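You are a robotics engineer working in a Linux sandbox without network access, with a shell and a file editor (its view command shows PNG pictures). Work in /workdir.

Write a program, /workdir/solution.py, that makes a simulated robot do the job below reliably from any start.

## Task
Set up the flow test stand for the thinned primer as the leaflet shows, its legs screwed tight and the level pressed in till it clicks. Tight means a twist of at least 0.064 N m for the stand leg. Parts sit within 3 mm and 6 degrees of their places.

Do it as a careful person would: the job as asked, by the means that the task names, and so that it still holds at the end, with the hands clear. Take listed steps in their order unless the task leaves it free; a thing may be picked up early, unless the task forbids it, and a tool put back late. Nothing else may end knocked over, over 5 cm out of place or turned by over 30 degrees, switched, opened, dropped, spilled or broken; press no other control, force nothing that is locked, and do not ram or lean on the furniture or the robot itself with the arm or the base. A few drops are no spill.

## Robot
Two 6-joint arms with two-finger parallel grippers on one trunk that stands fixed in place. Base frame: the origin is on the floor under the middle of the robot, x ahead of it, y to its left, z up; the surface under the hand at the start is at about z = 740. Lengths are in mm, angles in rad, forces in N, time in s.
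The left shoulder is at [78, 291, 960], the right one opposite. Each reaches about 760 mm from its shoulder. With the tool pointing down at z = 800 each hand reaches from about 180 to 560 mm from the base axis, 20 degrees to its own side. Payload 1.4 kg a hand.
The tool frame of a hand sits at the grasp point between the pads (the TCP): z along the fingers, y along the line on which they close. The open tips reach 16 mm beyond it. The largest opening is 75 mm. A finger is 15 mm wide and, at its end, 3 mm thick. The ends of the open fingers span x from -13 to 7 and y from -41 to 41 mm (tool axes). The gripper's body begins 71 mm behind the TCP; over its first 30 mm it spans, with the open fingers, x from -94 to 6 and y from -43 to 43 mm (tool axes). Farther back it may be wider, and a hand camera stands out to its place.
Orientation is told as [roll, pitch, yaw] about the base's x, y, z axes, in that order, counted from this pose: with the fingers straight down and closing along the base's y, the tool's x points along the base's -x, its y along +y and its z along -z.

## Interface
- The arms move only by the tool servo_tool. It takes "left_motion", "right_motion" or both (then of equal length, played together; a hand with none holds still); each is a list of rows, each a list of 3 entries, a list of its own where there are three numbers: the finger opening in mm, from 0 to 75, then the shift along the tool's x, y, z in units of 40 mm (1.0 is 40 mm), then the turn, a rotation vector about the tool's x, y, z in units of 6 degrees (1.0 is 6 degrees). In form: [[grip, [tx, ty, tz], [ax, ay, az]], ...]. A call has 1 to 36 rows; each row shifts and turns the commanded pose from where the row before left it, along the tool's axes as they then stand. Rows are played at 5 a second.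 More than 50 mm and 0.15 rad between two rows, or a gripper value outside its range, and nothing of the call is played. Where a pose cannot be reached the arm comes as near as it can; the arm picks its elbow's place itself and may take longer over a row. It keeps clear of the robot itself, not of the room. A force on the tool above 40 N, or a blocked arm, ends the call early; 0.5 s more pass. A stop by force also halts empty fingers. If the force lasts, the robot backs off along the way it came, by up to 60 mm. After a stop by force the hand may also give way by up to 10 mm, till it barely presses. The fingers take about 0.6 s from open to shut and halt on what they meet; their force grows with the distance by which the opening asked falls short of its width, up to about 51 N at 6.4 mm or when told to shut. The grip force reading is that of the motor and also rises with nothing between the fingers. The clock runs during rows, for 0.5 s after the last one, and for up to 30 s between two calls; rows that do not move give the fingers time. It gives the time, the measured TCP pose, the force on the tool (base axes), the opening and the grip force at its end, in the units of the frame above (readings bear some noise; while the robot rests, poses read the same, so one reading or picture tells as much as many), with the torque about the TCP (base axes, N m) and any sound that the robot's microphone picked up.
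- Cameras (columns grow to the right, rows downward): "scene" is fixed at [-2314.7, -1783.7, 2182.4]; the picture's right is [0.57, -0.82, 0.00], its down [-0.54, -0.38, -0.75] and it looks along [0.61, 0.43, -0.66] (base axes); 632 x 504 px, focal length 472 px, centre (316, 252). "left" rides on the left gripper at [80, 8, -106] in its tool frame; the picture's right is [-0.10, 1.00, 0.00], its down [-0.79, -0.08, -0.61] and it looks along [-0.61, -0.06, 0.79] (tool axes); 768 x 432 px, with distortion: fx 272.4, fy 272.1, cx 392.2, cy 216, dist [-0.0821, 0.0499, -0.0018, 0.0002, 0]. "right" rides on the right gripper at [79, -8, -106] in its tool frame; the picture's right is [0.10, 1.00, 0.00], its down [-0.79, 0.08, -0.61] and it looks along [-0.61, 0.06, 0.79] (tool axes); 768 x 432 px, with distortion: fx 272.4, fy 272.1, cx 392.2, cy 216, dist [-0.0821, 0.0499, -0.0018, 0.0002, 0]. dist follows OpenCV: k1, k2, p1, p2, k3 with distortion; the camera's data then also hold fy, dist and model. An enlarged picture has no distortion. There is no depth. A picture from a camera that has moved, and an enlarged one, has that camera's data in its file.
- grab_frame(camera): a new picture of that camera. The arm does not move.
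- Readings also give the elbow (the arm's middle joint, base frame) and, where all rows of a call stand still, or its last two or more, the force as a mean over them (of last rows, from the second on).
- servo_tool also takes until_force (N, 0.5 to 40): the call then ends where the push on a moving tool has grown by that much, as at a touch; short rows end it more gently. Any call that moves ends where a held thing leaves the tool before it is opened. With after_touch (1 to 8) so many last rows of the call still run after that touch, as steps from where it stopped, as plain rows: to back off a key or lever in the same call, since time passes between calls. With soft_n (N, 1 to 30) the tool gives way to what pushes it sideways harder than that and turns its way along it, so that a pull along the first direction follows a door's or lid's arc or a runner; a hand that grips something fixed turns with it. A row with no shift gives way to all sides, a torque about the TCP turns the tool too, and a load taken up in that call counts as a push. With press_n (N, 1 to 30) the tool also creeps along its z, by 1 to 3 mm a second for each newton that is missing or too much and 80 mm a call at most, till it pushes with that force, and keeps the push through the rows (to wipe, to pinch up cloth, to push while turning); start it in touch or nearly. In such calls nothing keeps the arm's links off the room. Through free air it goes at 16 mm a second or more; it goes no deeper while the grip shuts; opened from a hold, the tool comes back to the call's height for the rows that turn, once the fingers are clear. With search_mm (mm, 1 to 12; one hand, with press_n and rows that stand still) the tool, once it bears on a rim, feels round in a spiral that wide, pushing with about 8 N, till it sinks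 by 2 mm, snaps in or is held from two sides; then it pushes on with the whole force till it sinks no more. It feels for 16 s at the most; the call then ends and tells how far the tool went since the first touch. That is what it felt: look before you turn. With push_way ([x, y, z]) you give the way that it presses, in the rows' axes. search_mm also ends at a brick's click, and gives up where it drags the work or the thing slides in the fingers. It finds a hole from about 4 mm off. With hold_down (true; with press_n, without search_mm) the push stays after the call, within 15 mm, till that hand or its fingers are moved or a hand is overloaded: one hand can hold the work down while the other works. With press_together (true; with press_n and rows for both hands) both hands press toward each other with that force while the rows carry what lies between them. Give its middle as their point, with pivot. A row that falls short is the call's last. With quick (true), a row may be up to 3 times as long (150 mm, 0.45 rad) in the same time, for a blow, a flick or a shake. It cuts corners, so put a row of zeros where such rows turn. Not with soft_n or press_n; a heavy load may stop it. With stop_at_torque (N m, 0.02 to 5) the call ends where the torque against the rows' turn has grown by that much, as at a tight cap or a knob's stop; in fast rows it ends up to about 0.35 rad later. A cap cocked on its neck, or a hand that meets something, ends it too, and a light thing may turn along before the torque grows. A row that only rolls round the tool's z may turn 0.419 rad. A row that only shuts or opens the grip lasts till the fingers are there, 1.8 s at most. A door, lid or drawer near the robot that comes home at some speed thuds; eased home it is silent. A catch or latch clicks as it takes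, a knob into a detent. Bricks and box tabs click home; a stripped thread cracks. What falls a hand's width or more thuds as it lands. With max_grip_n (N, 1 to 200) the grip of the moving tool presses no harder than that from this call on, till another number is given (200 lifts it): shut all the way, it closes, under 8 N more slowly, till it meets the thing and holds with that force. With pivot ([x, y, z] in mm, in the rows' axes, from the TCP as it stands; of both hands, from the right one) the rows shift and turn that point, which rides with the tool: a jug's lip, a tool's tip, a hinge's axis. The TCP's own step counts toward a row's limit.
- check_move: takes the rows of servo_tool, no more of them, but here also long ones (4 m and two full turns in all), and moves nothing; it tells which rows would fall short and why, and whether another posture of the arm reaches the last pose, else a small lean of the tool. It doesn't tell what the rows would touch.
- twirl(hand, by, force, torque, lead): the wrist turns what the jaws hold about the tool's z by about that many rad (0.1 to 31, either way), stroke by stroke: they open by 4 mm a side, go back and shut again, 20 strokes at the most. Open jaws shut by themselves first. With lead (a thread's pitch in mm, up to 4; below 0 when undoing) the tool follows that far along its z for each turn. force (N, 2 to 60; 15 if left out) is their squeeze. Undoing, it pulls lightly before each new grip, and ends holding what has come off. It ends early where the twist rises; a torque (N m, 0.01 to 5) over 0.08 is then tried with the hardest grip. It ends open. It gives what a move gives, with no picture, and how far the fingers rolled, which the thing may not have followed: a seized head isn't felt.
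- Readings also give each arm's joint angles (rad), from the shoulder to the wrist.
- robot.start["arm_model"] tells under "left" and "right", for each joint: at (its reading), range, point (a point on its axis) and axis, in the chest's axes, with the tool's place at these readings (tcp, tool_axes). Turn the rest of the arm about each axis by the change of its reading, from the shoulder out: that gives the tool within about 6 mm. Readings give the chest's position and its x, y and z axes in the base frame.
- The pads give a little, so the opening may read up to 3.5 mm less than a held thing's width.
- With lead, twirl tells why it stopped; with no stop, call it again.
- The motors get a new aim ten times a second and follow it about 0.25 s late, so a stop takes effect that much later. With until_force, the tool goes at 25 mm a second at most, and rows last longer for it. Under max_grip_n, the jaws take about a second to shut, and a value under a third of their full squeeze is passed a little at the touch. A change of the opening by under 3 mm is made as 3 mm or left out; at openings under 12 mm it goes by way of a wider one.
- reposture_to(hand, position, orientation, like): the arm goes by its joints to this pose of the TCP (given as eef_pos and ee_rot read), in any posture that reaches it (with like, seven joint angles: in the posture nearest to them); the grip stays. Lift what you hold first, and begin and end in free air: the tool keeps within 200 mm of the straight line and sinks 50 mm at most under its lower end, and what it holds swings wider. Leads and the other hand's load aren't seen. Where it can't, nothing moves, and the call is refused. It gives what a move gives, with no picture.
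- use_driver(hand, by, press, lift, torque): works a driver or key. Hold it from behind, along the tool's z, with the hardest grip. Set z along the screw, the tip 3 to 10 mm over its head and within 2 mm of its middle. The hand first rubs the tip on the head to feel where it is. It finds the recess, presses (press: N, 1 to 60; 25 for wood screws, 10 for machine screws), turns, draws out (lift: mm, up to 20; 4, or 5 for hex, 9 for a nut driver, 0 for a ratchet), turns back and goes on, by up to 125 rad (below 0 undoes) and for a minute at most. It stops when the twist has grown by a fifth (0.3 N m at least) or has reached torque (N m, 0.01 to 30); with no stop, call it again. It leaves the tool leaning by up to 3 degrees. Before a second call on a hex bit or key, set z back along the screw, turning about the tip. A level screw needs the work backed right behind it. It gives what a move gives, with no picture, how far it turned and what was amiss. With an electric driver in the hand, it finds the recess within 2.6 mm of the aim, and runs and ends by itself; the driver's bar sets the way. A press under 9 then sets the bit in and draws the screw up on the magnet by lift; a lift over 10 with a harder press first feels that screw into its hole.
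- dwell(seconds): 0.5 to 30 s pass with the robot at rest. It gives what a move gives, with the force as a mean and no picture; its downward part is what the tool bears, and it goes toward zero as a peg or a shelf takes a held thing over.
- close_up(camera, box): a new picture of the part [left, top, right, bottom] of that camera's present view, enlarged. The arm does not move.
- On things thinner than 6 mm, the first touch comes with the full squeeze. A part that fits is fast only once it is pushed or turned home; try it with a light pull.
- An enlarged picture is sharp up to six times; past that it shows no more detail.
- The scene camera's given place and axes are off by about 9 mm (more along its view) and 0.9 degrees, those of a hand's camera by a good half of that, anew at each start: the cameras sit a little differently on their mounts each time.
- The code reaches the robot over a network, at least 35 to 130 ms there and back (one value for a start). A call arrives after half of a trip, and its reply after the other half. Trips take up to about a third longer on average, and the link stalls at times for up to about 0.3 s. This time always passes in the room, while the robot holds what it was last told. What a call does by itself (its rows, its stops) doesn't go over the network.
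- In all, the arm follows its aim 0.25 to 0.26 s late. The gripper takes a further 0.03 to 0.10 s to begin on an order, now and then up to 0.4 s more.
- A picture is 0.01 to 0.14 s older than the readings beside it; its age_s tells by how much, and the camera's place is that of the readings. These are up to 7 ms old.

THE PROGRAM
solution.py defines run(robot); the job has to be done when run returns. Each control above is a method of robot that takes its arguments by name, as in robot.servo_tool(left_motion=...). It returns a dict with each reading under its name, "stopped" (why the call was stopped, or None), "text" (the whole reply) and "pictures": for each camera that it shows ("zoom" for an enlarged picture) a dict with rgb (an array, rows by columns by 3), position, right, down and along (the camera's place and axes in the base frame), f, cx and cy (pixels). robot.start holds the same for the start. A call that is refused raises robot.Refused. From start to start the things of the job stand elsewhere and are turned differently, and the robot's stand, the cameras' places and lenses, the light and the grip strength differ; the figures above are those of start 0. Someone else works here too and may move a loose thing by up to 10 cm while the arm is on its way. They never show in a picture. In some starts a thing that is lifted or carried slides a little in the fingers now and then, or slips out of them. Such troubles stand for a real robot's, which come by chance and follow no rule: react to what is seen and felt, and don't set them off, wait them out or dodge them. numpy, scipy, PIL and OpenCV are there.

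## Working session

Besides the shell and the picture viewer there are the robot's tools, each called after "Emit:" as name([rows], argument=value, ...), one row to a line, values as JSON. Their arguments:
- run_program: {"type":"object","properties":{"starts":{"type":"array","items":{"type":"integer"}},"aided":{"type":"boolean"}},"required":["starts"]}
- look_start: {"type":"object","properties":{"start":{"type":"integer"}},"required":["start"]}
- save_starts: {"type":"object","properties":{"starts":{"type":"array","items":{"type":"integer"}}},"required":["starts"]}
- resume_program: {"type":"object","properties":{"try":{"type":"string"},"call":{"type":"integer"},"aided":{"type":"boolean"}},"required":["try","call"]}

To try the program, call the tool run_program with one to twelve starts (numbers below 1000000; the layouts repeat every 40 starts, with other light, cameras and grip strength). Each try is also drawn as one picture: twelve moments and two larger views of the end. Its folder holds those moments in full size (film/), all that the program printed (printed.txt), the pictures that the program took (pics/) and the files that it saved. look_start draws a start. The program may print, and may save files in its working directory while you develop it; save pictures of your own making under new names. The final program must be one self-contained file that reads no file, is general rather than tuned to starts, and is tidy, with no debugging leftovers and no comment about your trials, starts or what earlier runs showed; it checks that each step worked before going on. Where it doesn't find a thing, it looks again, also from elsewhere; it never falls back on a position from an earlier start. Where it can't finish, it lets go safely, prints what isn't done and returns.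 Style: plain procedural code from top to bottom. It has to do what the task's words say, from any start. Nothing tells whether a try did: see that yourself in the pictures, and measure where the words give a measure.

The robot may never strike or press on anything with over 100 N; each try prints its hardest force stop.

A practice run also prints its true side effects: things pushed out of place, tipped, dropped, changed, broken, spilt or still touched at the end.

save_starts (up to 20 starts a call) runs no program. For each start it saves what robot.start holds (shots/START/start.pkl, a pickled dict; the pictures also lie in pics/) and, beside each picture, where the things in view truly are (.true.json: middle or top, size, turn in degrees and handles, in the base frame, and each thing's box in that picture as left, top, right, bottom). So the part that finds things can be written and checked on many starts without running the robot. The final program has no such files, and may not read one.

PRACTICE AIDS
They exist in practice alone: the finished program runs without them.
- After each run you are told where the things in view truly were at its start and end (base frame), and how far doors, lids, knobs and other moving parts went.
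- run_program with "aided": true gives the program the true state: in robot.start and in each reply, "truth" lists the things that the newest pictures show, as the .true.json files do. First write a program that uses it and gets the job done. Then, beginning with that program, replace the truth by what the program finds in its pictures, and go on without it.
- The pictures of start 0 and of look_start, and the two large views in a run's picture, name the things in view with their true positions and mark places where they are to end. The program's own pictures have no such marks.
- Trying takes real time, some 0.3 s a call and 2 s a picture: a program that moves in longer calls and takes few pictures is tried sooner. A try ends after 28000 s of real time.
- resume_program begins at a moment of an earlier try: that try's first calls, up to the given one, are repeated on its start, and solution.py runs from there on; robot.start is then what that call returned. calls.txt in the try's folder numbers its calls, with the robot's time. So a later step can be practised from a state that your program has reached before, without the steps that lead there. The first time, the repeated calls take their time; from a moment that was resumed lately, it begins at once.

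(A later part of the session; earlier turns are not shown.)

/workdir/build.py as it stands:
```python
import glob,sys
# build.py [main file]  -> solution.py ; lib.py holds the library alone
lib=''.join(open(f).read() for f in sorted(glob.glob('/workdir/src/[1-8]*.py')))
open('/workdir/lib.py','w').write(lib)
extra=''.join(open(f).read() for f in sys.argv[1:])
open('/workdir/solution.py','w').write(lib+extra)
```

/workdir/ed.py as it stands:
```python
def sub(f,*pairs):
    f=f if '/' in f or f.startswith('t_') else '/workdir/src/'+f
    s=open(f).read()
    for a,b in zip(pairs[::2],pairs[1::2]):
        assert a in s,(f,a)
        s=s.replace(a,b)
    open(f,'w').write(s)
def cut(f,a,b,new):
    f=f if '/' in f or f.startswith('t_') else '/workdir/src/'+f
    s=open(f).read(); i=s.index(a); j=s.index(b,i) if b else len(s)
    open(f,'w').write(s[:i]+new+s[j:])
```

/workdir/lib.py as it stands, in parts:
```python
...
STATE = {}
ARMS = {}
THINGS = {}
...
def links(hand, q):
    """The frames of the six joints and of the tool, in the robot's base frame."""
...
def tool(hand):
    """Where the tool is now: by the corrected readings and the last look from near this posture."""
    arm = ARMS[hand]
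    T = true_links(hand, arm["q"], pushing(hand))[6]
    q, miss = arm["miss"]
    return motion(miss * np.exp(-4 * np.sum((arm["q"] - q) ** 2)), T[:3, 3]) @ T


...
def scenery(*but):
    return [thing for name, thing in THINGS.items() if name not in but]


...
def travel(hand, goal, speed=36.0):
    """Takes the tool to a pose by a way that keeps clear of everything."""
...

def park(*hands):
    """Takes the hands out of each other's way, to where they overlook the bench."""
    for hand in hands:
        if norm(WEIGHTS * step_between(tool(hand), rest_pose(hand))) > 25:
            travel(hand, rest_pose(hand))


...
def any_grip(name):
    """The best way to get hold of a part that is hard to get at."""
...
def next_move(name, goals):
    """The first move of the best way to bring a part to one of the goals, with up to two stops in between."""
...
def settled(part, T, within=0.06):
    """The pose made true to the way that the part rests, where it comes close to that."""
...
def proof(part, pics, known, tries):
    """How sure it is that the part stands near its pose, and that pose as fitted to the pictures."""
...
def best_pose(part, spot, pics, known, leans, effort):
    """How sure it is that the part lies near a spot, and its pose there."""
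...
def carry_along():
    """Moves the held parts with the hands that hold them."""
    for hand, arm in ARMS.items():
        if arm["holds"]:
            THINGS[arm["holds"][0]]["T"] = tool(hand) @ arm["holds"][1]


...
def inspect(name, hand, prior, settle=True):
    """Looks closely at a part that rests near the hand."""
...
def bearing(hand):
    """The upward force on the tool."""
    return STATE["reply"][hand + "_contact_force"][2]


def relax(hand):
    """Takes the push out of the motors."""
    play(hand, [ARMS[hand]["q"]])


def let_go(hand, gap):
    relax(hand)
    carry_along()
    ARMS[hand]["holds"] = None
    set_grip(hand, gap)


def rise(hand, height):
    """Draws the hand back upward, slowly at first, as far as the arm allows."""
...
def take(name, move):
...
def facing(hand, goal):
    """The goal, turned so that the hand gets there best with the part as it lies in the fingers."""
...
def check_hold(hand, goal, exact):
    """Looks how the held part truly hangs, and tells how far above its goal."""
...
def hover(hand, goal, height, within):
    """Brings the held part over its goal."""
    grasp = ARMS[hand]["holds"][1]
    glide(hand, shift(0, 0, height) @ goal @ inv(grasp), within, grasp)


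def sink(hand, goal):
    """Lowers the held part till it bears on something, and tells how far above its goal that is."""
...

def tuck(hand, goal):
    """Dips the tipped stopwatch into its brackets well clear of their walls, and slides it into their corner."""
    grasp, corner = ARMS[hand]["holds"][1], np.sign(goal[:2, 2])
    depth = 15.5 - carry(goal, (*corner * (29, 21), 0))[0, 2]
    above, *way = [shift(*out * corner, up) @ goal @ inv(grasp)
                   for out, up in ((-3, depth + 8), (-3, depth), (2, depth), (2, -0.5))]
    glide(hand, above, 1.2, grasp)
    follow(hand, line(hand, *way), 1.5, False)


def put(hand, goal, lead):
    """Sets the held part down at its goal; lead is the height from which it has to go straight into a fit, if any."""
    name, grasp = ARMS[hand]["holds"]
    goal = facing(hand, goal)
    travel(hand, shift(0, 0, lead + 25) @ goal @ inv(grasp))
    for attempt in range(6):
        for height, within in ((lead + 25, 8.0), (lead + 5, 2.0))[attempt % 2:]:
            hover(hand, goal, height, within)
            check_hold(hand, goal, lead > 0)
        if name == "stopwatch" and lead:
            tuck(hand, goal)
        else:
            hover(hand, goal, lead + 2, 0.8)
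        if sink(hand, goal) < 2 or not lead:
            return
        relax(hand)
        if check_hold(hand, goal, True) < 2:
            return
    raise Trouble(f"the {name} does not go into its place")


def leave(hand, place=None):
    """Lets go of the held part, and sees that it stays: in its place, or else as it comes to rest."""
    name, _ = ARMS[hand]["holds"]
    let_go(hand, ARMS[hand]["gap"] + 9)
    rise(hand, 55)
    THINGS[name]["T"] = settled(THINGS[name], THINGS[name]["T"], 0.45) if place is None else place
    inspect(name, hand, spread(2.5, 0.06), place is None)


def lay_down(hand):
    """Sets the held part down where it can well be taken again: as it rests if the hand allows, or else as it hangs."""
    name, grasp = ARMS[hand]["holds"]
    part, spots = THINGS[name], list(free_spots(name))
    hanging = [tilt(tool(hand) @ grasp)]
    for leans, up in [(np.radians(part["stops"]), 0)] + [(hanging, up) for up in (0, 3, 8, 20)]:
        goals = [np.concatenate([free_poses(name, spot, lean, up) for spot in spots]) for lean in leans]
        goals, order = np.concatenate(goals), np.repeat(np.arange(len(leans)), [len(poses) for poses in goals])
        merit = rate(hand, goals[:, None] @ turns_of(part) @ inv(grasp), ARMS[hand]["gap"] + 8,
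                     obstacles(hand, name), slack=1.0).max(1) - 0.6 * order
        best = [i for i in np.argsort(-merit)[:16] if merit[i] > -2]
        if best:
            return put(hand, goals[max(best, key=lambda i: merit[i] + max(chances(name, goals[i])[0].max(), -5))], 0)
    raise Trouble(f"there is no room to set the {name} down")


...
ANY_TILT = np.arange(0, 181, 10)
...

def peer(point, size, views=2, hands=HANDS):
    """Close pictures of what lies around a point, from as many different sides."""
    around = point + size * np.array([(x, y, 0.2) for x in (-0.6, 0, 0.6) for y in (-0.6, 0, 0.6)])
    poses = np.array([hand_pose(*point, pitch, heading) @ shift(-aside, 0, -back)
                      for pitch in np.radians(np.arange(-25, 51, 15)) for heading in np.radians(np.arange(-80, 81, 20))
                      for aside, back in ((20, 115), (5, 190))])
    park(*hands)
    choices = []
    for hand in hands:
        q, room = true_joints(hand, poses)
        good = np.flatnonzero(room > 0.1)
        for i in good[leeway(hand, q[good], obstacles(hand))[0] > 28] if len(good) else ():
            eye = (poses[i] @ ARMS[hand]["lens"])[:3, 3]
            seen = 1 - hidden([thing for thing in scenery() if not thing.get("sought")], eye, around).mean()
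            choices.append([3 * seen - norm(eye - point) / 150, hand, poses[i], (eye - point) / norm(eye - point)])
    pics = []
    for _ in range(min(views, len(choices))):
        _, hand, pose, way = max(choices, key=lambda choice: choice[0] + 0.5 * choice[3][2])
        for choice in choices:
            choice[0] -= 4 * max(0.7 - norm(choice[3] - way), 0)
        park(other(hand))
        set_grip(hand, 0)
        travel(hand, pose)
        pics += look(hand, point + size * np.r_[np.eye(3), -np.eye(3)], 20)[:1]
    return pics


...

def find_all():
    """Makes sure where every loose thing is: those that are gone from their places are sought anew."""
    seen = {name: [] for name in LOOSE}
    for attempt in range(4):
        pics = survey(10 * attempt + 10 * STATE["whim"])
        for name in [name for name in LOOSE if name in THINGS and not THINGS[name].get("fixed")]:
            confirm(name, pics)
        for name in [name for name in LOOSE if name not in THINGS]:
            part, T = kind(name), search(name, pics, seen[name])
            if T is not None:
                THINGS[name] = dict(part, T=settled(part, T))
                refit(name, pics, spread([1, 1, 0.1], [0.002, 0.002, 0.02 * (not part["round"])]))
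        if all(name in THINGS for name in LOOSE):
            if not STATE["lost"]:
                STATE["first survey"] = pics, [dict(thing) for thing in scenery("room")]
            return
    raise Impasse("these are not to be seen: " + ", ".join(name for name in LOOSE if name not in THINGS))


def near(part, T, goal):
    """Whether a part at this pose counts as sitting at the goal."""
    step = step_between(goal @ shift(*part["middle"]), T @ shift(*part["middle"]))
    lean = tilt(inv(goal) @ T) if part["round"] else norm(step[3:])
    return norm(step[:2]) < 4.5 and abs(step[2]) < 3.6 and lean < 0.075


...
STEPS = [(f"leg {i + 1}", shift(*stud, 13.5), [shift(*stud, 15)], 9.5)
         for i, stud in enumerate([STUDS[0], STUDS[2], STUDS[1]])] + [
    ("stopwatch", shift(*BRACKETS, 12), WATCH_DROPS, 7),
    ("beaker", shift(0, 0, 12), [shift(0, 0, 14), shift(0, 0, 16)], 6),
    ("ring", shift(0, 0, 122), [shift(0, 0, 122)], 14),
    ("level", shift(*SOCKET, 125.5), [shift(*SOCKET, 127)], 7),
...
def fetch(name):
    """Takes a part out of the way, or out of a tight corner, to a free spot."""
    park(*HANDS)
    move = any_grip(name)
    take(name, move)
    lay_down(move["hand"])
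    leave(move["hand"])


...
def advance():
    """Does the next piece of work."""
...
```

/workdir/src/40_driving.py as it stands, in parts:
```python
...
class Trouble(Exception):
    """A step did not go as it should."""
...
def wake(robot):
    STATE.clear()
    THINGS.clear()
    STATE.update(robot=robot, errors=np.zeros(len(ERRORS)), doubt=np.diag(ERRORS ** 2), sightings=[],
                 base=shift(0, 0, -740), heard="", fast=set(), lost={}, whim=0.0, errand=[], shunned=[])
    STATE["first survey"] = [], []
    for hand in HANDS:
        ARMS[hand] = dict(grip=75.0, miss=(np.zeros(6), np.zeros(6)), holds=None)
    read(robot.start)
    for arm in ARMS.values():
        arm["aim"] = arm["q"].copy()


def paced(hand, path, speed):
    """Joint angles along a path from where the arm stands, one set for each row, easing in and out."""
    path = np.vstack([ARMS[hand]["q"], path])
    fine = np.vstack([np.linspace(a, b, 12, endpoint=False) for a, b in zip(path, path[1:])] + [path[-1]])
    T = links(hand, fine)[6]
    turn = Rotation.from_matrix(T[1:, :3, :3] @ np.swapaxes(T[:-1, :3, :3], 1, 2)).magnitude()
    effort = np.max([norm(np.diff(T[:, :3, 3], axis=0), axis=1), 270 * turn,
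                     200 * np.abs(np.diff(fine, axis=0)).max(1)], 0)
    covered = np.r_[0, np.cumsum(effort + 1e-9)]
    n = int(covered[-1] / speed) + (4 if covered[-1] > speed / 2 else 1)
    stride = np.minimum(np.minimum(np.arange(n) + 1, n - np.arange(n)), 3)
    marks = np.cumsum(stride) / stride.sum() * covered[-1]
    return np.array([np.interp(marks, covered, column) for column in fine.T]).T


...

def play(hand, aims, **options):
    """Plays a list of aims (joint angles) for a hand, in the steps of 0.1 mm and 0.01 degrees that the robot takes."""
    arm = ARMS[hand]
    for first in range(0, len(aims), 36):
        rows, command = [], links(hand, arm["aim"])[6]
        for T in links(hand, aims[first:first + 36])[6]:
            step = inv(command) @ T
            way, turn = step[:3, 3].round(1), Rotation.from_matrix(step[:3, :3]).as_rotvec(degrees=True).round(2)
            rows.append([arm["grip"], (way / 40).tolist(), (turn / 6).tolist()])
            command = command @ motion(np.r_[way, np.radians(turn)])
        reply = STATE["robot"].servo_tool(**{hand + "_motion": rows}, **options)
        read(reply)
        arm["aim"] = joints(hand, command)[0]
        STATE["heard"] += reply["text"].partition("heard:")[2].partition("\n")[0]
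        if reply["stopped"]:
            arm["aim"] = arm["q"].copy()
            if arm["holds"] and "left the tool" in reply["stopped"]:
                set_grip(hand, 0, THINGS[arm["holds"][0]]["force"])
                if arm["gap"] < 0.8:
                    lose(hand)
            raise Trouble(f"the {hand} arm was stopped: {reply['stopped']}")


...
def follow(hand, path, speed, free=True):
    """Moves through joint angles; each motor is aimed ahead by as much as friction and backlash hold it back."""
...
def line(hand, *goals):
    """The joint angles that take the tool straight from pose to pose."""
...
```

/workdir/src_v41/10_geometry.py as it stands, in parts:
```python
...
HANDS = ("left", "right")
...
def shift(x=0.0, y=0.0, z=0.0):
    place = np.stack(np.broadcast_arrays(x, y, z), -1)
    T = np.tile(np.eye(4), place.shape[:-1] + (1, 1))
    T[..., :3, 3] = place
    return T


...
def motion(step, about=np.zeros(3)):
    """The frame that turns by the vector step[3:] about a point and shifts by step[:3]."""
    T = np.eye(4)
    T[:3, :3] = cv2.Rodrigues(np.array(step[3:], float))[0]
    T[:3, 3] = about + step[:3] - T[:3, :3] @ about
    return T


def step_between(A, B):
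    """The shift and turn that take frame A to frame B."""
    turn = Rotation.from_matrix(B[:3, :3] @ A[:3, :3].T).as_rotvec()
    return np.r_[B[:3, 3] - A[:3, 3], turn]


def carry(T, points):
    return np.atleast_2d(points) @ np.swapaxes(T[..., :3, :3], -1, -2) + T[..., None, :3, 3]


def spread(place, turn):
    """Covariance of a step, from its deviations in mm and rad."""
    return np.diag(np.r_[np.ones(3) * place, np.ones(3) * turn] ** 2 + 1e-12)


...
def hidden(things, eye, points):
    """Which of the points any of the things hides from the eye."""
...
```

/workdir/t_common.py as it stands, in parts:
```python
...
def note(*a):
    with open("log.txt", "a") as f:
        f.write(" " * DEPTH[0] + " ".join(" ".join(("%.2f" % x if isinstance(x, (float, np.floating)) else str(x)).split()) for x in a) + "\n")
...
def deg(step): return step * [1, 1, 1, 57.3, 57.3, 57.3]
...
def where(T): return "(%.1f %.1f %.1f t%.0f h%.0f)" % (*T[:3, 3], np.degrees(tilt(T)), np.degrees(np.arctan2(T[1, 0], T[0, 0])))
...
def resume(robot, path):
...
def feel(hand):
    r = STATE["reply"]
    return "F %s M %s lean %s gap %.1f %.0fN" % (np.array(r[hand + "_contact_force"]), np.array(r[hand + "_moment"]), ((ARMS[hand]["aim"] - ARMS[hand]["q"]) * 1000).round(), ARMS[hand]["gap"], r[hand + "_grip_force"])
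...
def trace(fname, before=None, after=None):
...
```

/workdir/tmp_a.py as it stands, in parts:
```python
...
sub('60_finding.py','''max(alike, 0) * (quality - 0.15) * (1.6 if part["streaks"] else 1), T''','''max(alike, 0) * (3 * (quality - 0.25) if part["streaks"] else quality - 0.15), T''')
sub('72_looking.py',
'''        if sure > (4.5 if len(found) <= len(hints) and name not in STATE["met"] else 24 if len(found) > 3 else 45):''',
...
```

```bash
cd /workdir; for d in runs/045* runs/055*; do echo "## $d"; awk '/take stopwatch/{p=1} /checkpoint beaker/{p=0} p' $d/log.txt | grep -E "take|tuck|sink|inspect|TROUBLE|held" | sed 's/^ *//; s/ F \[.*//' | cut -c1-150 | head -${N:-16}; done | grep -vE "^held" | head -150
```

```text
## runs/045_start20
take stopwatch right 60 p40 h2 grip at [ -0. -15. 19.] final c301 t623
inspect stopwatch [0.53 0.49] (-119.0 -133.0 0.0 t0 h-88) moved [ 2.1 0.9 0. 0. -0. -0.9] pic 15
tuck [ 0.4 -1.5 2.1 -0.1 -0.3 -0.5]
sink 1.58 in 6 [ 0.8 -0.9 1.6 -0.4 -0.1 -0.3]
inspect stopwatch [0.49 0.49] (5.3 -108.1 16.5 t9 h-1) moved [ 0.2 -3. 4.5 -9.5 0.1 -0.8] pic 18
take stopwatch right 60 p-10 h-90 grip at [ 0. -11. 23.] final c333 t674
inspect stopwatch [0.48 0.45] (10.1 -109.0 18.6 t12 h-1) moved [ 4.9 -0.9 2.2 -2. 1.2 -0.3] pic 19
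TROUBLE in take the stopwatch lies otherwise than it seemed c337 t681 
take stopwatch right 60 p29 h89 grip at [ -0. -15. 23.] final c361 t723
inspect stopwatch [0.47 0.46] (9.6 -106.8 17.8 t11 h-1) moved [ 3.5 1.5 3. -0.7 0.4 0.3] pic 22
tuck [ 0.1 2.3 -2.1 0. -0.6 0.1]
sink -2.08 in 0 [ 0.1 2.3 -2.1 0. -0.6 0.1]
## runs/045_start21
take stopwatch right 60 p9 h141 grip at [-0. 11. 23.] final c349 t668
inspect stopwatch [0.62 0.55] (-140.4 -100.1 -0.1 t0 h-129) moved [-0.4 0.7 -0.1 0. 0. 0. ] pic 18
tuck [-0.6 -0.1 0.2 0.2 0.2 0.2]
sink -1.23 in 1 [-1.1 -0.2 -1.2 0.2 0.3 0.3]
inspect stopwatch [0.55 0.62] (5.5 -105.9 12.1 t0 h-0) moved [ 0.4 -0.8 0.1 -0. 0. -0.2] pic 21
## runs/045_start22
take stopwatch right 44 p0 h75 grip at [17. 0. 22.] final c304 t620
inspect stopwatch [0.58 0.51] (-187.2 -137.7 0.0 t0 h76) moved [-0.4 0.4 -0. -0. 0. 0.1] pic 15
tuck [-0.3 1. 0.7 -0. -0.6 -0. ]
sink 0.45 in 2 [-0.1 0.7 0.5 -0.1 -0.5 -0.1]
inspect stopwatch [0.51 0.61] (3.8 -105.8 14.1 t1 h-1) moved [-1.3 -0.7 2.1 0. 1.1 -1. ] pic 18
## runs/045_start23
take stopwatch right 60 p40 h5 grip at [-0. -6. 19.] final c383 t716
inspect stopwatch [0.54 0.52] (-106.3 -59.6 -0.0 t0 h-86) moved [ 1.8 0.7 -0. -0. -0.1 -0.7] pic 14
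tuck [-1.3 -1.9 -0.9 -0.1 -0.4 -0.4]
sink -0.94 in 0 [-1.3 -1.9 -0.9 -0.1 -0.4 -0.4]
inspect stopwatch [0.52 0.6 ] (3.7 -103.9 12.5 t1 h0) moved [-1.4 1.2 0.5 0.6 0.1 0.1] pic 17
## runs/045_start24
take stopwatch right 44 p10 h157 grip at [15. 0. 23.] final c291 t598
inspect stopwatch [0.57 0.55] (-174.6 -137.7 0.0 t0 h158) moved [-0.4 0.4 0. -0. -0. 0.2] pic 14
tuck [ 0.8 1.3 -0.6 0.7 -0.5 -0.1]
sink -0.65 in 0 [ 0.8 1.3 -0.6 0.7 -0.5 -0.1]
inspect stopwatch [0.55 0.61] (4.2 -104.3 12.1 t1 h-0) moved [-0.9 0.8 0.1 0.6 0.6 -0.1] pic 17
## runs/045_start25
take stopwatch right 44 p30 h87 grip at [12. 0. 23.] final c442 t855
inspect stopwatch [0.51 0.47] (-163.8 -98.5 0.0 t0 h88) moved [-0.6 1.5 0. -0. 0. 0.5] pic 19
tuck [ 0.5 1. -0.2 0.3 -0.7 -0.1]
sink -0.23 in 0 [ 0.5 1. -0.2 0.3 -0.7 -0.1]
inspect stopwatch [0.47 0.51] (5.4 -104.4 12.1 t0 h1) moved [0.3 0.7 0.1 0.3 0.3 1.1] pic 22
## runs/045_start26
take stopwatch right 44 p19 h-8 grip at [20. -0. 20.] VIA c353 t682
inspect stopwatch [0.5 0.37] (15.6 -373.0 -0.0 t0 h173) moved [-0.2 0.6 -0. 0. 0.1 1.1] pic 16
sink 1.15 in 3 [ 0.9 1.3 1.1 0.3 -0.3 0.2]
inspect stopwatch [0.49 0.44] (-129.5 -88.6 -0.1 t0 h-60) moved [ 0.1 0.3 -0.1 -0.2 -0.1 0.1] pic 19
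take stopwatch right 44 p10 h-59 grip at [15. 0. 23.] final c385 t738
inspect stopwatch [0.53 0.41] (-129.3 -89.8 -0.0 t0 h-60) moved [ 0.2 -1.2 0. 0.2 0.1 -0.1] pic 20
tuck [ 1.9 3.2 3.3 1.3 -0.8 -0. ]
sink 0.87 in 6 [ 1.3 -0.3 0.9 0.6 -0.9 0.2]
inspect stopwatch [0.41 0.57] (7.3 -104.5 16.0 t7 h-1) moved [ 2.2 0.6 4. 0.8 -6.7 -0.5] pic 23
take stopwatch right 44 p16 h0 grip at [15. 0. 23.] final c421 t797
inspect stopwatch [0.51 0.37] (8.4 -103.8 14.4 t6 h-0) moved [ 1.1 0.7 -1.6 0.3 0.6 0.2] pic 24
## runs/045_start27
take stopwatch right 44 p0 h-36 grip at [17. 0. 22.] final c380 t724
inspect stopwatch [0.58 0.5 ] (-167.6 -113.2 0.0 t0 h-36) moved [-0. 0.3 0. 0. 0. -0. ] pic 21
tuck [-0.7 0.9 1.9 0.3 -0.4 -0.1]
sink 1.12 in 5 [-0.3 1. 1.1 0.4 -0.1 0. ]
inspect stopwatch [0.5 0.64] (4.3 -105.2 12.2 t1 h-1) moved [-0.8 -0.1 0.2 0.6 1.1 -0.7] pic 24
## runs/045_start28
take stopwatch right 44 p10 h-74 grip at [15. 0. 23.] final c363 t712
inspect stopwatch [0.55 0.47] (-200.8 -334.4 0.1 t0 h-75) moved [ 0.3 -1. 0.1 -0. -0. 0. ] pic 19
tuck [ 0.1 1.5 0.1 0.7 -0.6 -0.2]
sink -0.05 in 2 [ 0.2 1.3 -0.1 0.8 -0.5 -0.1]
inspect stopwatch [0.47 0.53] (5.1 -104.9 11.3 t1 h1) moved [ 0. 0.2 -0.7 1. 0.6 0.8] pic 22
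## runs/045_start29
## runs/055_start12
take stopwatch right 60 p40 h-13 grip at [-0. -6. 19.] final c340 t678
inspect stopwatch [0.49 0.45] (-177.6 -142.0 0.0 t0 h-104) moved [ 0.6 0.4 0. -0.1 -0. -0.5] pic 14
tuck [ 0.1 2.1 -1. -0.2 -0.6 -0. ]
sink -0.97 in 0 [ 0.1 2.1 -1. -0.2 -0.6 -0. ]
inspect stopwatch [0.45 0.62] (4.4 -104.7 12.0 t1 h-0) moved [-0.7 0.4 0. 0.6 -0.1 -0.1] pic 17
## runs/055_start17
take stopwatch right 60 p-10 h96 grip at [ 0. 8. 23.] final c481 t895
inspect stopwatch [0.55 0.51] (-135.9 -117.5 -0.0 t0 h-174) moved [-0.2 0.2 -0. 0. -0. 0.2] pic 23
tuck [ 0.3 0.9 -0.6 0.5 -0.6 0. ]
sink -0.64 in 0 [ 0.3 0.9 -0.6 0.5 -0.6 0. ]
inspect stopwatch [0.51 0.53] (3.3 -103.8 15.3 t1 h0) moved [-1.8 1.3 3.3 -0.7 -0.1 0.1] pic 26
## runs/055_start18
take stopwatch left 44 p0 h-136 grip at [17. 0. 22.] final c302 t617
inspect stopwatch [0.63 0.57] (-149.2 -39.8 0.1 t0 h-137) moved [-0.3 0.4 0.1 0. 0. 0.1] pic 14
tuck [-0.6 -0.2 1. -0.8 -0.4 0.3]
sink 0.79 in 2 [-0.9 -0.8 0.8 -0.7 -0.2 0.1]
inspect stopwatch [0.57 0.64] (3.8 -104.2 12.5 t1 h-0) moved [-1.3 0.9 0.5 -0.7 0.7 -0.2] pic 17
## runs/055_start19
take stopwatch right 44 p30 h25 grip at [-22. 0. 23.] final c409 t791
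inspect stopwatch [0.63 0.57] (-170.0 -356.8 0.1 t0 h25) moved [ 0.8 0.7 0.1 0. -0. 0.1] pic 18
tuck [-0.3 0.6 0.3 0.4 0.6 0.4]
sink -0.18 in 2 [-0.6 0.4 -0.2 0.4 0.6 0.4]
inspect stopwatch [0.57 0.62] (6.0 -105.9 12.0 t0 h0) moved [ 0.9 -0.8 0. 0.4 -0.2 0.1] pic 21
## runs/055_start23
take stopwatch right 60 p40 h4 grip at [-0. -6. 19.] final c406 t741
TROUBLE in inspect the stopwatch is not where it should be c410 t747 
take stopwatch right 60 p40 h4 grip at [ -0. -15. 19.] final c443 t805
inspect stopwatch [0.6 0.51] (-165.2 -48.2 -0.1 t0 h-86) moved [ 1.6 0.7 -0.2 -0.1 -0.1 -0.5] pic 19
tuck [-0.8 0.3 -1.5 -0.1 -0.3 -0.1]
sink -1.47 in 0 [-0.8 0.3 -1.5 -0.1 -0.3 -0.1]
inspect stopwatch [0.51 0.59] (3.7 -104.6 12.5 t1 h0) moved [-1.4 0.5 0.5 0.6 0.1 0.1] pic 22
## runs/055_start25
take stopwatch right 44 p29 h87 grip at [12. 0. 23.] final c491 t954
inspect stopwatch [0.5 0.43] (-163.4 -98.7 -0.0 t0 h88) moved [-0. 0.8 -0. -0.1 0. 0.5] pic 24
tuck [-0. 0.8 1.1 0.3 -0.5 0.3]
sink 1.00 in 2 [ 1.5 0.9 1. 0.5 -0.7 0.1]
inspect stopwatch [0.43 0.43] (4.3 -104.6 16.9 t2 h2) moved [-0.8 0.5 4.9 1.6 -1.8 2.3] pic 27
take stopwatch right 44 p51 h2 grip at [-7. 0. 22.] VIA c523 t1006
inspect stopwatch [0.49 0.3 ] (8.8 -104.0 14.5 t7 h1) moved [ 4.5 0.6 -2.4 -1.1 -5.1 -1.4] pic 28
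TROUBLE in take the stopwatch lies otherwise than it seemed c527 t1027 
take stopwatch right 60 p31 h91 grip at [-0. -5. 23.] VIA c554 t1073
inspect stopwatch [0.51 0.48] (6.3 -103.0 15.0 t8 h0) moved [-0.8 0.6 -0.5 -0.3 1.1 -0.9] pic 31
TROUBLE in take the right arm was stopped: stopped in row 7 (right hand): the held thing left the tool; the commanded pose is now the measured one c57
sink -0.55 in 1 [ 0.1 0.1 -0.5 0.1 0.4 0.2]
## runs/055_start29
take stopwatch right 44 p19 h149 grip at [-20. 0. 24.] final c401 t816
inspect stopwatch [0.58 0.55] (-161.6 -67.0 0.0 t0 h150) moved [-0.7 0.6 0. -0. 0. 0.1] pic 21
tuck [ 1.2 1.5 3.5 0.1 -0.8 -0.1]
sink 2.60 in 6 [ 0.4 1.4 2.6 0.8 -0.5 0.2]
tuck [ 3.4 4. 1.6 1.1 -1.5 0.2]
sink 0.95 in 2 [ 1.2 3.7 1. 0.8 -0.6 0.3]
inspect stopwatch [0.55 0.41] (11.4 -103.1 16.3 t1 h0) moved [ 6.3 2. 4.3 0.1 -1. 0.4] pic 26
TROUBLE in fetch no hand can get at the stopwatch c458 t908 
TROUBLE in fetch no hand can get at the stopwatch c482 t963 
TROUBLE in fetch no hand can get at the stopwatch c506 t1015 
TROUBLE in fetch no hand can get at the stopwatch c530 t1069 
## runs/055_start5
take stopwatch right 44 p10 h98 grip at [15. 0. 23.] final c305 t615
inspect stopwatch [0.62 0.59] (-190.2 -131.7 0.0 t0 h98) moved [-0.1 0.3 0. -0. 0. 0.2] pic 14
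tuck [ 1.3 1.8 -1.4 0.6 -0.7 0.1]
sink -1.45 in 0 [ 1.3 1.8 -1.4 0.6 -0.7 0.1]
inspect stopwatch [0.59 0.63] (4.5 -104.3 12.2 t1 h-0) moved [-0.6 0.8 0.2 0.4 0.6 -0.4] pic 17
```

```bash
cd /workdir; awk '/take stopwatch/{p=1} p' runs/055_start29/log.txt | head -22 | cut -c1-220; echo; awk '/take ring/{p=1} p' runs/055_start17/log.txt | head -40 | cut -c1-220
```

```text
  take stopwatch right 44 p19 h149 grip at [-20. 0. 24.] final c401 t816
   inspect stopwatch [0.58 0.55] (-161.6 -67.0 0.0 t0 h150) moved [-0.7 0.6 0. -0. 0. 0.1] pic 21
  took F [2.1 2.2 0.1] M [0.01 0. 0.01] lean [ 5. -19. 14. -1. 4. 7.] gap 43.6 24N
   put (3.9 -106.4 20.6 t9 h-0) p25 h0 c412 t839
   held stopwatch 0.47 moved [-1.7 -0.5 -0.5 0.7 -1.5 0.4] (5.4 -109.0 55.8 t9 h-1) pic 22
   held stopwatch 0.52 moved [ 0.9 0.1 -0.5 -0.2 1.1 0.1] (2.2 -106.9 30.5 t8 h-0) pic 23
   tuck [ 1.2 1.5 3.5 0.1 -0.8 -0.1] F [2.3 2.8 0. ] M [ 0.01 0.03 -0.04] lean [ -6. -17. 31. -11. -3. -7.] gap 43.6 23N
   sink 2.60 in 6 [ 0.4 1.4 2.6 0.8 -0.5 0.2] F [-0.4 0.9 5.6] M [-0.13 0.04 -0.02] lean [-10. 36. 26. 21. -11. -11.] gap 43.6 23N
   held stopwatch 0.52 moved [ 0. 0. 0.1 0. 0.1 -0. ] (4.3 -105.5 23.9 t9 h-0) pic 24
   held stopwatch 0.50 moved [-0. -0. -0.1 -0.1 -0.1 -0.1] (5.4 -106.2 34.7 t9 h-0) pic 25
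   tuck [ 3.4 4. 1.6 1.1 -1.5 0.2] F [ 3.7 1.9 -0.6] M [-0.02 0.03 0.02] lean [ -4. -13. 13. 26. -6. -4.] gap 43.6 23N
   sink 0.95 in 2 [ 1.2 3.7 1. 0.8 -0.6 0.3] F [0.7 2.1 2.6] M [-0.04 0.05 0. ] lean [ -8. 24. 2. 54. -15. -5.] gap 43.6 24N
   inspect stopwatch [0.55 0.41] (11.4 -103.1 16.3 t1 h0) moved [ 6.3 2. 4.3 0.1 -1. 0.4] pic 26
== checkpoint stopwatch c457 t904
  fetch stopwatch c458 t908
  TROUBLE in fetch no hand can get at the stopwatch c458 t908 
free_hands c458 t908
find_all c458 t908
placed: ['leg 1', 'leg 2', 'leg 3']
== checkpoint found c480 t956
  fetch stopwatch c482 t963
  TROUBLE in fetch no hand can get at the stopwatch c482 t963 

  take ring left 44 p40 h-29 grip at [18. 43. 13.] final c553 t1010
   inspect ring [0.52 0.5 ] (10.1 189.8 17.8 t0 h0) moved [ 0.6 0.1 -0.2 0.1 0.1 0.3] pic 31
  took F [-0.5 -0.6 -3. ] M [ 0.1 -0.05 0.01] lean [ 2. -21. -16. -10. -11. -8.] gap 43.2 50N
   put (0.0 0.0 122.0 t0 h0) p40 h-30 c566 t1031
   held ring 0.48 moved [-1.2 -0.4 1. -0.8 -1.1 -0.7] (1.6 -1.0 160.0 t1 h1) pic 32
   held ring 0.47 moved [ 0. -0. -0. -0.3 -0.1 -0.3] (0.0 0.7 139.8 t0 h1) pic 33
   sink 10.76 in 11 [ 0.4 -0.9 10.8 -0. 0.2 -0.1] F [-1.5 -0.2 4.9] M [0.06 0.1 0.13] lean [10. 39. 29. -8. 20. 15.] gap 43.2 50N
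   held ring 0.47 moved [-0.1 0. 0.1 -0.1 -0. -0.1] (0.5 -1.0 134.1 t0 h0) pic 34
   held ring 0.47 moved [-0. -0. 0. -0.1 -0. -0.1] (-1.2 0.4 139.5 t0 h0) pic 35
   sink 10.47 in 11 [ 0.2 -1.6 10.5 -0.2 0.3 0. ] F [-4.5 1.4 1.8] M [0.08 0.05 0.1 ] lean [ 5. 42. 22. -14. 14. 11.] gap 43.2 50N
   held ring 0.47 moved [-0. 0. 0.1 -0.1 -0.1 -0. ] (0.3 -0.8 134.1 t0 h0) pic 36
   held ring 0.47 moved [-0. 0. 0. 0.1 -0. 0.1] (-0.7 -0.1 155.8 t0 h-0) pic 37
   held ring 0.47 moved [ 0. -0. 0. -0.1 -0.1 -0. ] (0.4 1.0 144.2 t1 h0) pic 38
   sink 10.38 in 13 [ 0.5 -0.8 10.4 -0.1 0.3 -0. ] F [-2.1 0.6 3.6] M [0.07 0.1 0.12] lean [ 8. 40. 37. -11. 10. 11.] gap 42.9 50N
   held ring 0.47 moved [-0. 0. 0.1 -0. -0.2 0. ] (0.7 -1.1 134.0 t0 h0) pic 39
   held ring 0.47 moved [-0. -0.1 0.1 -0.1 -0. -0.1] (-1.5 -1.6 143.5 t0 h-0) pic 40
   sink 9.59 in 17 [ 0.6 -0.8 9.6 -0. 0.4 -0.1] F [-3.4 -0.1 8.5] M [-0.02 0.12 0.18] lean [ 9. 60. 53. -18. 32. 27.] gap 42.9 50N
   free_hands c676 t1144
```

```bash
cd /workdir; ls runs/055_start17 | grep -vE "^(o[0-9]|shown|cp_)"; tail -5 runs/055_start17/printed.txt | cut -c1-400; cat off.py | head -60; ls t_*.py
```

```text
calls.txt
film
film.png
first.pkl
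log.txt
pics
printed.txt
solution.py
survey_110.pkl
           ~~~~~~~~~~~~^^
Refused: row 1 steps farther than a row can; nothing moved
import sys,pickle,time,glob,json,os
import lib; from lib import *
np.set_printoptions(precision=2,suppress=True,linewidth=220)
def load(s):
    d=pickle.load(open(glob.glob('runs/01[01]_start%d/log.pkl'%s)[0],'rb')); return d
class R: pass
def begin(d):
    R.start=d['start']; wake(R)
def at(l):
    read(l['reply'])
    for h in HANDS: ARMS[h]['aim']=l['aims'][h]
    return develop(l['hand'],l['shot'])
def overlay(pic,things,sc=1,col=(0,255,0),im=None,block=None,gamma=.7):
    a=cv2.resize((255*(pic['rgb']/255)**gamma).astype(np.uint8),None,fx=sc,fy=sc,interpolation=cv2.INTER_CUBIC) if im is None else im
    E=edges(things,pic,(list(THINGS.values())+in_the_way(pic)+things) if block is None else block,3.0)
    for u in project(pic,E[:,:3])[0]: cv2.circle(a,tuple(np.round(((u+.5)*sc-.5)*16).astype(int)),9,col,-1,cv2.LINE_AA,4)
    return a
def save(ims,cols=2,name='v/a.png',flip=True):
    h=max(a.shape[0] for a in ims); w=max(a.shape[1] for a in ims)
    ims=[np.pad(a[::-1,::-1] if flip else a,((0,h-a.shape[0]),(0,w-a.shape[1]),(0,0))) for a in ims]
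    while len(ims)%cols: ims.append(np.zeros_like(ims[0]))
    cv2.imwrite(name,np.vstack([np.hstack(ims[i:i+cols]) for i in range(0,len(ims),cols)])[:,:,::-1])
STARTS=list(range(20))+[44,48,54,57]
def survey(s,verbose=True):
    d=load(s); begin(d); L=d['log']; t=time.time(); out=[]
    for l in L[:2]:
        p=at(l); l0=ARMS[l['hand']]['lens'].copy(); out.append(find_lens(l['hand'],[p]))
    pics=[at(l) for l in L[2:4]]; ok=find_bench(pics); b0=inv(STATE['base'])[:3,3]; pics=[]
    for i,l in enumerate(L[2:]):
        p=at(l); out.append(locate([p],*((5,40) if i<2 else (3,8)))); pics.append(p)
    if verbose: print(s,ok,np.array(out),b0,inv(STATE['base'])[:3,3],np.degrees(step_between(np.eye(4),STATE['base'])[3:]),'faint %.2f'%pics[0]['faint'],'%.1fs'%(time.time()-t))
    return pics
def fresh():
    for name, solids in (("plate", BASE_PLATE), ("leg tray", LEG_TRAY), ("holders", HOLDER_STRIP), ("gun tray", GUN_TRAY)):
        THINGS[name] = dict(solids=solids, T=np.eye(4), fixed=True, board=True)
    THINGS.update(room=dict(solids=ROOM, T=np.eye(4)), gun=dict(solids=SPRAY_GUN, T=np.eye(4)),rests=dict(solids=RESTS,T=np.eye(4))); STATE.setdefault("first survey",([],[]))
def restore(s):
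    pics,st,ar,th=pickle.load(open('/tmp/sv%d.pkl'%s,'rb')); STATE.clear(); STATE.update(shunned=[],fast=set(),lost={},errand=[]); STATE.update(st); ARMS.update(ar); THINGS.clear(); THINGS.update(th); fresh(); return pics
def truth(s):
    out={}; legs=set()
    for f in glob.glob('shots/%d/pics/*.true.json'%(s%40)):
        for t in json.load(open(f))['things']:
            if t['name']=='stand leg': legs.add(tuple(t['centre']))
            else: out[t['name']]=t
    o=np.array(out['cup ring']['centre'])-[10,190,23]
    for t in out.values(): t['at']=np.array(t['centre'])-o
    out['origin']=o
    return out
if __name__=='__main__':
    for s in STARTS:
        pics=survey(s); pickle.dump((pics,{k:v for k,v in STATE.items() if k!='robot'},ARMS,THINGS),open('/tmp/sv%d.pkl'%s,'wb'))

def load_cp(path):
    st,ar,th=pickle.load(open('runs/'+path,'rb')); STATE.clear(); STATE.update(shunned=[],fast=set(),lost={},errand=[]); STATE.update(st); ARMS.update(ar); THINGS.clear(); THINGS.update(th)
    for n,t in THINGS.items():
        if n.split()[0] in PARTS and 'skin' in t: t.update(PARTS[n.split()[0]])
def set_q(h,T):
    ARMS[h]['q']=true_joints(h,T)[0]; ARMS[h]['aim']=ARMS[h]['q'].copy(); ARMS[h]['miss']=(np.zeros(6),np.zeros(6))
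def load_survey(path):
    pics,Ts,lens=pickle.load(open('runs/'+path,'rb'))
t_a.py
t_b.py
t_chk.py
t_common.py
t_creep.py
t_dall.py
t_dleg.py
t_drop.py
t_far.py
t_far2.py
t_grip.py
t_land.py
t_leg.py
t_leg2.py
t_par.py
t_press.py
t_quit.py
t_round.py
t_scr.py
t_seek.py
t_survey.py
```

```bash
cd /workdir; cat > /tmp/e1.py <<'EOF'
from ed import *
sub('40_driving', '''def play(hand, aims, **options):
    """Plays a list of aims (joint angles) for a hand, in the steps of 0.1 mm and 0.01 degrees that the robot takes."""
    arm = ARMS[hand]
''', '''def filled_in(hand, aims):
    """The aims, with more of them in between wherever a row would be too long."""
    path = np.vstack([ARMS[hand]["aim"], aims])
    way, turn = strides(hand, path)
    extra = np.maximum(way / 47, turn / 0.145).astype(int)
    return np.vstack([np.linspace(a, b, 2 + n)[1:] for a, b, n in zip(path, path[1:], extra)])


def play(hand, aims, **options):
    """Plays a list of aims (joint angles) for a hand, in the steps of 0.1 mm and 0.01 degrees that the robot takes."""
    arm, aims = ARMS[hand], filled_in(hand, aims)
''', '''        reply = STATE["robot"].servo_tool(**{hand + "_motion": rows}, **options)
''', '''        try:
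            reply = STATE["robot"].servo_tool(**{hand + "_motion": rows}, **options)
        except STATE["robot"].Refused as reason:
            raise Trouble(f"a move of the {hand} arm was refused: {reason}") from reason
''', '''def paced(hand, path, speed):''', '''def strides(hand, path):
    """How far the tool shifts and turns from each set of joint angles to the next."""
    T = links(hand, path)[6]
    turns = Rotation.from_matrix(T[1:, :3, :3] @ np.swapaxes(T[:-1, :3, :3], 1, 2))
    return norm(np.diff(T[:, :3, 3], axis=0), axis=1), turns.magnitude()


def paced(hand, path, speed):''', '''    T = links(hand, fine)[6]
    turn = Rotation.from_matrix(T[1:, :3, :3] @ np.swapaxes(T[:-1, :3, :3], 1, 2)).magnitude()
    effort = np.max([norm(np.diff(T[:, :3, 3], axis=0), axis=1), 270 * turn,
                     200 * np.abs(np.diff(fine, axis=0)).max(1)], 0)
''', '''    way, turn = strides(hand, fine)
    effort = np.max([way, 270 * turn, 200 * np.abs(np.diff(fine, axis=0)).max(1)], 0)
''')
cut('70_handling', 'def tuck(hand, goal):', 'def lay_down(hand):', '''def tuck(hand, goal):
    """Dips the tipped stopwatch into its brackets well clear of their walls, and slides it into their corner."""
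    grasp, corner = ARMS[hand]["holds"][1], np.sign(goal[:2, 2])
    dipped = shift(*-3 * corner, 13 - carry(goal, (*corner * (29, 21), 0))[0, 2]) @ goal
    hover(hand, dipped, 10, 1.0)
    height = sink(hand, dipped)
    if height < 3.5:
        follow(hand, line(hand, shift(*4.3 * corner, max(height, 0)) @ dipped @ inv(grasp)), 1.0, False)


def wriggle(hand, goal):
    """Turns the held part to and fro while it bears on its seat, till it slips in."""
    grasp = ARMS[hand]["holds"][1]
    first = height = (tool(hand) @ grasp)[2, 3] - goal[2, 3]
    for turn in (0.02, -0.02, 0.04, -0.04, 0):
        step = motion([0, 0, height - 2 * (bearing(hand) < 5), 0, 0, turn], goal[:3, 3])
        follow(hand, line(hand, step @ goal @ inv(grasp)), 1.5, False)
        height = (tool(hand) @ grasp)[2, 3] - goal[2, 3]
        if height < first - 3:
            break


def put(hand, goal, lead):
    """Sets the held part down at its goal; lead is the height from which it has to go straight into a fit, if any."""
    name, grasp = ARMS[hand]["holds"]
    goal = facing(hand, goal)
    travel(hand, shift(0, 0, lead + 25) @ goal @ inv(grasp))
    for attempt in range(6):
        for height, within in ((lead + 25, 8.0), (lead + 5, 2.0))[attempt % 2:]:
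            hover(hand, goal, height, within)
            check_hold(hand, goal, lead > 0)
        if name == "stopwatch" and lead:
            tuck(hand, goal)
        else:
            hover(hand, goal, lead + 2, 0.8)
        if sink(hand, goal) < 2 or not lead:
            return
        relax(hand)
        if check_hold(hand, goal, True) < 2:
            return
        if name != "stopwatch":
            wriggle(hand, goal)
            if sink(hand, goal) < 2:
                return
            relax(hand)
    raise Trouble(f"the {name} does not go into its place")


def leave(hand, place=None):
    """Lets go of the held part, and sees that it stays: in its place, or else as it comes to rest."""
    name, _ = ARMS[hand]["holds"]
    part = THINGS[name]
    let_go(hand, ARMS[hand]["gap"] + 9)
    rise(hand, 55)
    part["T"] = settled(part, part["T"], 0.45) if place is None else place
    inspect(name, hand, spread(2.5, 0.06), place is None)
    if place is not None and not near(part, part["T"], place, 0.6):
        reconsider(name)


''')
sub('72_looking', 'def peer(point, size, views=2, hands=HANDS):', 'def peer(point, size, views=2):', 'park(*hands)', 'park(*HANDS)', 'for hand in hands:', 'for hand in HANDS:',
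 'hidden([thing for thing in scenery() if not thing.get("sought")], eye, around)', 'hidden(scenery(), eye, around)',
 '''def find_all():''', '''def reconsider(name):
    """Takes a fresh look at a part from other sides, and keeps the pose that fits best."""
    part, known = THINGS[name], scenery("room", name)
    spot = carry(part["T"], part["middle"])[0]
    pics = peer(spot, part["size"] + 15)
    sure, T = proof(part, pics, known, 18)
    rival, pose = best_pose(part, spot, pics, known, np.union1d(part["rests"], ANY_TILT), 16)
    if max(sure, rival) > 8:
        part["T"] = pose if rival > 1.15 * sure else T


def find_all():''',
 'def near(part, T, goal):', 'def near(part, T, goal, share=1.0):', '''counts as sitting at the goal."""''', '''counts as sitting at the goal, using up no more than that share of the latitude."""''',
 'return norm(step[:2]) < 4.5 and abs(step[2]) < 3.6 and lean < 0.075', 'return max(norm(step[:2]) / 4.5, abs(step[2]) / 3.6, lean / 0.075) < share')
sub('80_job', '''    park(*HANDS)
    move = any_grip(name)''', '''    if STATE["whim"]:
        reconsider(name)
    park(*HANDS)
    move = any_grip(name)''')
EOF
python3 /tmp/e1.py && cat >> t_common.py <<'EOF'
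trace("wriggle", None, lambda r, k, hand, goal: note("wriggle", deg(step_between(goal, tool(hand) @ ARMS[hand]["holds"][1])).round(1), feel(hand)))
SURE = []
trace("proof", None, lambda r, k, *a: SURE.append(r[0]))
trace("reconsider", lambda name: (SURE.clear(), THINGS[name]["T"], time.process_time()), lambda r, k, name: note("reconsider", name, where(k[1]), "->", where(THINGS[name]["T"]), "own", SURE[0], "rival", max(SURE[1:] + [0.0]), "%.0fs" % (time.process_time() - k[2])))
EOF
cat > t_ring.py <<'EOF'

def run(robot):
    resume(robot, "055_start17/cp_552.pkl")
    try:
        advance()
    except (Trouble, robot.Refused) as why:
        note("end", why)
EOF
cat ed.py | head -20; python3 build.py t_common.py t_ring.py; ls runs/055_start17/cp_5*; sed -n 1,235p src/10_geometry.py | grep -nE "^def |\"\"\"" | head -70
```

```text
def sub(f,*pairs):
    f=f if '/' in f or f.startswith('t_') else '/workdir/src/'+f
    s=open(f).read()
    for a,b in zip(pairs[::2],pairs[1::2]):
        assert a in s,(f,a)
        s=s.replace(a,b)
    open(f,'w').write(s)
def cut(f,a,b,new):
    f=f if '/' in f or f.startswith('t_') else '/workdir/src/'+f
    s=open(f).read(); i=s.index(a); j=s.index(b,i) if b else len(s)
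    open(f,'w').write(s[:i]+new+s[j:])
runs/055_start17/cp_512.pkl
runs/055_start17/cp_552.pkl
1:"""Sets up the flow test stand as its leaflet shows.
8:"""
25:def shift(x=0.0, y=0.0, z=0.0):
32:def spin(axis, angle):
33:    """Frames turned about the x (0), y (1) or z (2) axis."""
42:def motion(step, about=np.zeros(3)):
43:    """The frame that turns by the vector step[3:] about a point and shifts by step[:3]."""
50:def step_between(A, B):
51:    """The shift and turn that take frame A to frame B."""
56:def carry(T, points):
60:def spread(place, turn):
61:    """Covariance of a step, from its deviations in mm and rad."""
65:def tilt(T):
71:def turned(profile, x=0.0, y=0.0, drawn=True):
72:    """A solid of revolution from its (radius, height) profile."""
80:def disc(r, z, x=0.0, y=0.0):
84:def rod(r, z0, z1, x=0.0, y=0.0):
88:def hull(corners, lines=(), bore=0.0):
89:    """A convex solid, drawn by the given lines, with a round hole through its middle."""
96:def block(x0, x1, y0, y1, z0, z1, drawn=True, bore=0.0):
104:def along(a, b, pace):
105:    """Points and directions along a line."""
111:def outline(solid, eye, pace):
112:    """Points and directions along a solid's edges and its contour for that eye."""
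132:def hides(solid, eye, points):
133:    """Which of the points the solid hides from the eye."""
165:def distance(solid, points):
166:    """How far the points lie outside the solid; negative within."""
184:def skin(solids, pace):
185:    """Points spread over the solids' surfaces."""
204:def hidden(things, eye, points):
205:    """Which of the points any of the things hides from the eye."""
220:def clearance(T, points, things, enough):
221:    """For each frame, how far the points that ride on it keep from the things."""Traceback (most recent call last):
  File "/tmp/e1.py", line 2, in <module>
    sub('40_driving', '''def play(hand, aims, **options):
    ~~~^^^^^^^^^^^^^^^^^^^^^^^^^^^^^^^^^^^^^^^^^^^^^^^^^^
        """Plays a list of aims (joint angles) for a hand, in the steps of 0.1 mm and 0.01 degrees that the robot takes."""
        ^^^^^^^^^^^^^^^^^^^^^^^^^^^^^^^^^^^^^^^^^^^^^^^^^^^^^^^^^^^^^^^^^^^^^^^^^^^^^^^^^^^^^^^^^^^^^^^^^^^^^^^^^^^^^^^^^^^
    ...<29 lines>...
        effort = np.max([way, 270 * turn, 200 * np.abs(np.diff(fine, axis=0)).max(1)], 0)
        ^^^^^^^^^^^^^^^^^^^^^^^^^^^^^^^^^^^^^^^^^^^^^^^^^^^^^^^^^^^^^^^^^^^^^^^^^^^^^^^^^
    ''')
    ^^^^
  File "/workdir/ed.py", line 3, in sub
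    s=open(f).read()
      ~~~~^^^
FileNotFoundError: [Errno 2] No such file or directory: '/workdir/src/40_driving'
```

Emit:
resume_program(try="055_start17", call=552)

```text
start 17: the program ran to its end; ended at 1068 s after 46 calls; force stops 0; side effects: none; picture: runs/056_start17/film.png
truly, at the start (base frame, mm): catch beaker middle [427.0, 18.0, 770.0], turned 69.0 degrees; cup ring middle [590.0, 190.0, 763.0], turned -90.0 degrees; flow cup middle [687.0, -1.0, 766.0], turned 143.0 degrees; paint sieve middle [364.0, -313.0, 754.0], turned 128.0 degrees; stopwatch middle [444.0, -117.0, 749.0], turned 96.0 degrees; stand leg middle [430.0, 240.0, 808.0], turned -90.0 degrees; stand leg middle [430.0, 190.0, 808.0], turned -90.0 degrees; stand leg middle [430.0, 140.0, 808.0], turned -90.0 degrees; bubble level middle [527.0, -158.0, 750.0], turned -90.0 degrees; nozzle seal middle [425.0, -460.0, 757.0], turned -90.0 degrees; air cap middle [500.0, -455.0, 767.0], turned -90.0 degrees
truly, at the end (base frame, mm): catch beaker middle [580.0, 0.0, 782.0], turned 98.0 degrees; cup ring middle [580.0, 0.0, 868.0], turned -91.0 degrees; flow cup middle [451.0, -350.0, 773.0], turned 174.0 degrees; paint sieve middle [364.0, -313.0, 754.0], turned 128.0 degrees; stopwatch middle [584.0, -104.0, 761.0], turned -90.0 degrees; stand leg middle [557.0, 49.0, 814.0], turned -105.0 degrees; stand leg middle [557.0, -49.0, 814.0], turned -120.0 degrees; stand leg middle [634.0, 0.0, 814.0], turned -120.0 degrees; bubble level middle [527.0, -158.0, 750.0], turned -90.0 degrees; leaflet middle [856.0, -16.0, 873.0], turned -89.0 degrees; nozzle seal middle [425.0, -460.0, 757.0], turned -90.0 degrees; air cap middle [500.0, -455.0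, 767.0], turned -90.0 degrees; valve stem middle [425.0, -530.0, 773.0], turned -90.0 degrees; air baffle middle [500.0, -525.0, 752.0], turned -90.0 degrees; valve spring middle [425.0, -595.0, 764.0], turned -90.0 degrees
```

```bash
cd /workdir; sed -i "s#'/workdir/src/'+f#'/workdir/src/'+f+('' if f.endswith('.py') else '.py')#" ed.py; python3 /tmp/e1.py && cat >> t_common.py <<'EOF'
trace("wriggle", None, lambda r, k, hand, goal: note("wriggle", deg(step_between(goal, tool(hand) @ ARMS[hand]["holds"][1])).round(1), feel(hand)))
SURE = []
trace("proof", None, lambda r, k, *a: SURE.append(r[0]))
trace("reconsider", lambda name: (SURE.clear(), THINGS[name]["T"], time.process_time()), lambda r, k, name: note("reconsider", name, where(k[1]), "->", where(THINGS[name]["T"]), "own", SURE[0], "rival", max(SURE[1:] + [0.0]), "%.0fs" % (time.process_time() - k[2])))
EOF
cat > t_ring.py <<'EOF'
BIAS = [None]
_refit_held = refit_held
def refit_held(hand, pics):
    q = _refit_held(hand, pics)
    name, g = ARMS[hand]["holds"]
    ARMS[hand]["holds"] = name, g @ motion(BIAS[0])
    carry_along()
    return q
def run(robot):
    resume(robot, "055_start17/cp_552.pkl")
    name, place, goals, lead = STEPS[5]
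    try:
        move = next_move(name, goals)
        take(name, move)
        hand = move["hand"]
        for bias in ([0,0,0,0,0,0.02], [0,0,0,0,0,-0.02], [0,0,0,0,0,0.035], [0,0,0,0,0,-0.035], [1.5,0,0,0,0,0], [-1.5,0,0,0,0,0], [0,1.5,0,0,0,0], [0,-1.5,0,0,0,0]):
            BIAS[0] = np.array(bias, float)
            note("BIAS", deg(BIAS[0]))
            with suppress(Trouble):
                put(hand, move["goal"], lead)
            relax(hand)
            rise(hand, 45)
        BIAS[0] *= 0
        put(hand, move["goal"], lead)
        leave(hand, place)
        reconsider("ring"); reconsider("stopwatch"); reconsider("beaker")
    except (Trouble, robot.Refused) as why:
        note("end", why)
EOF
python3 build.py t_common.py t_ring.py
```

```text
(no output)
```

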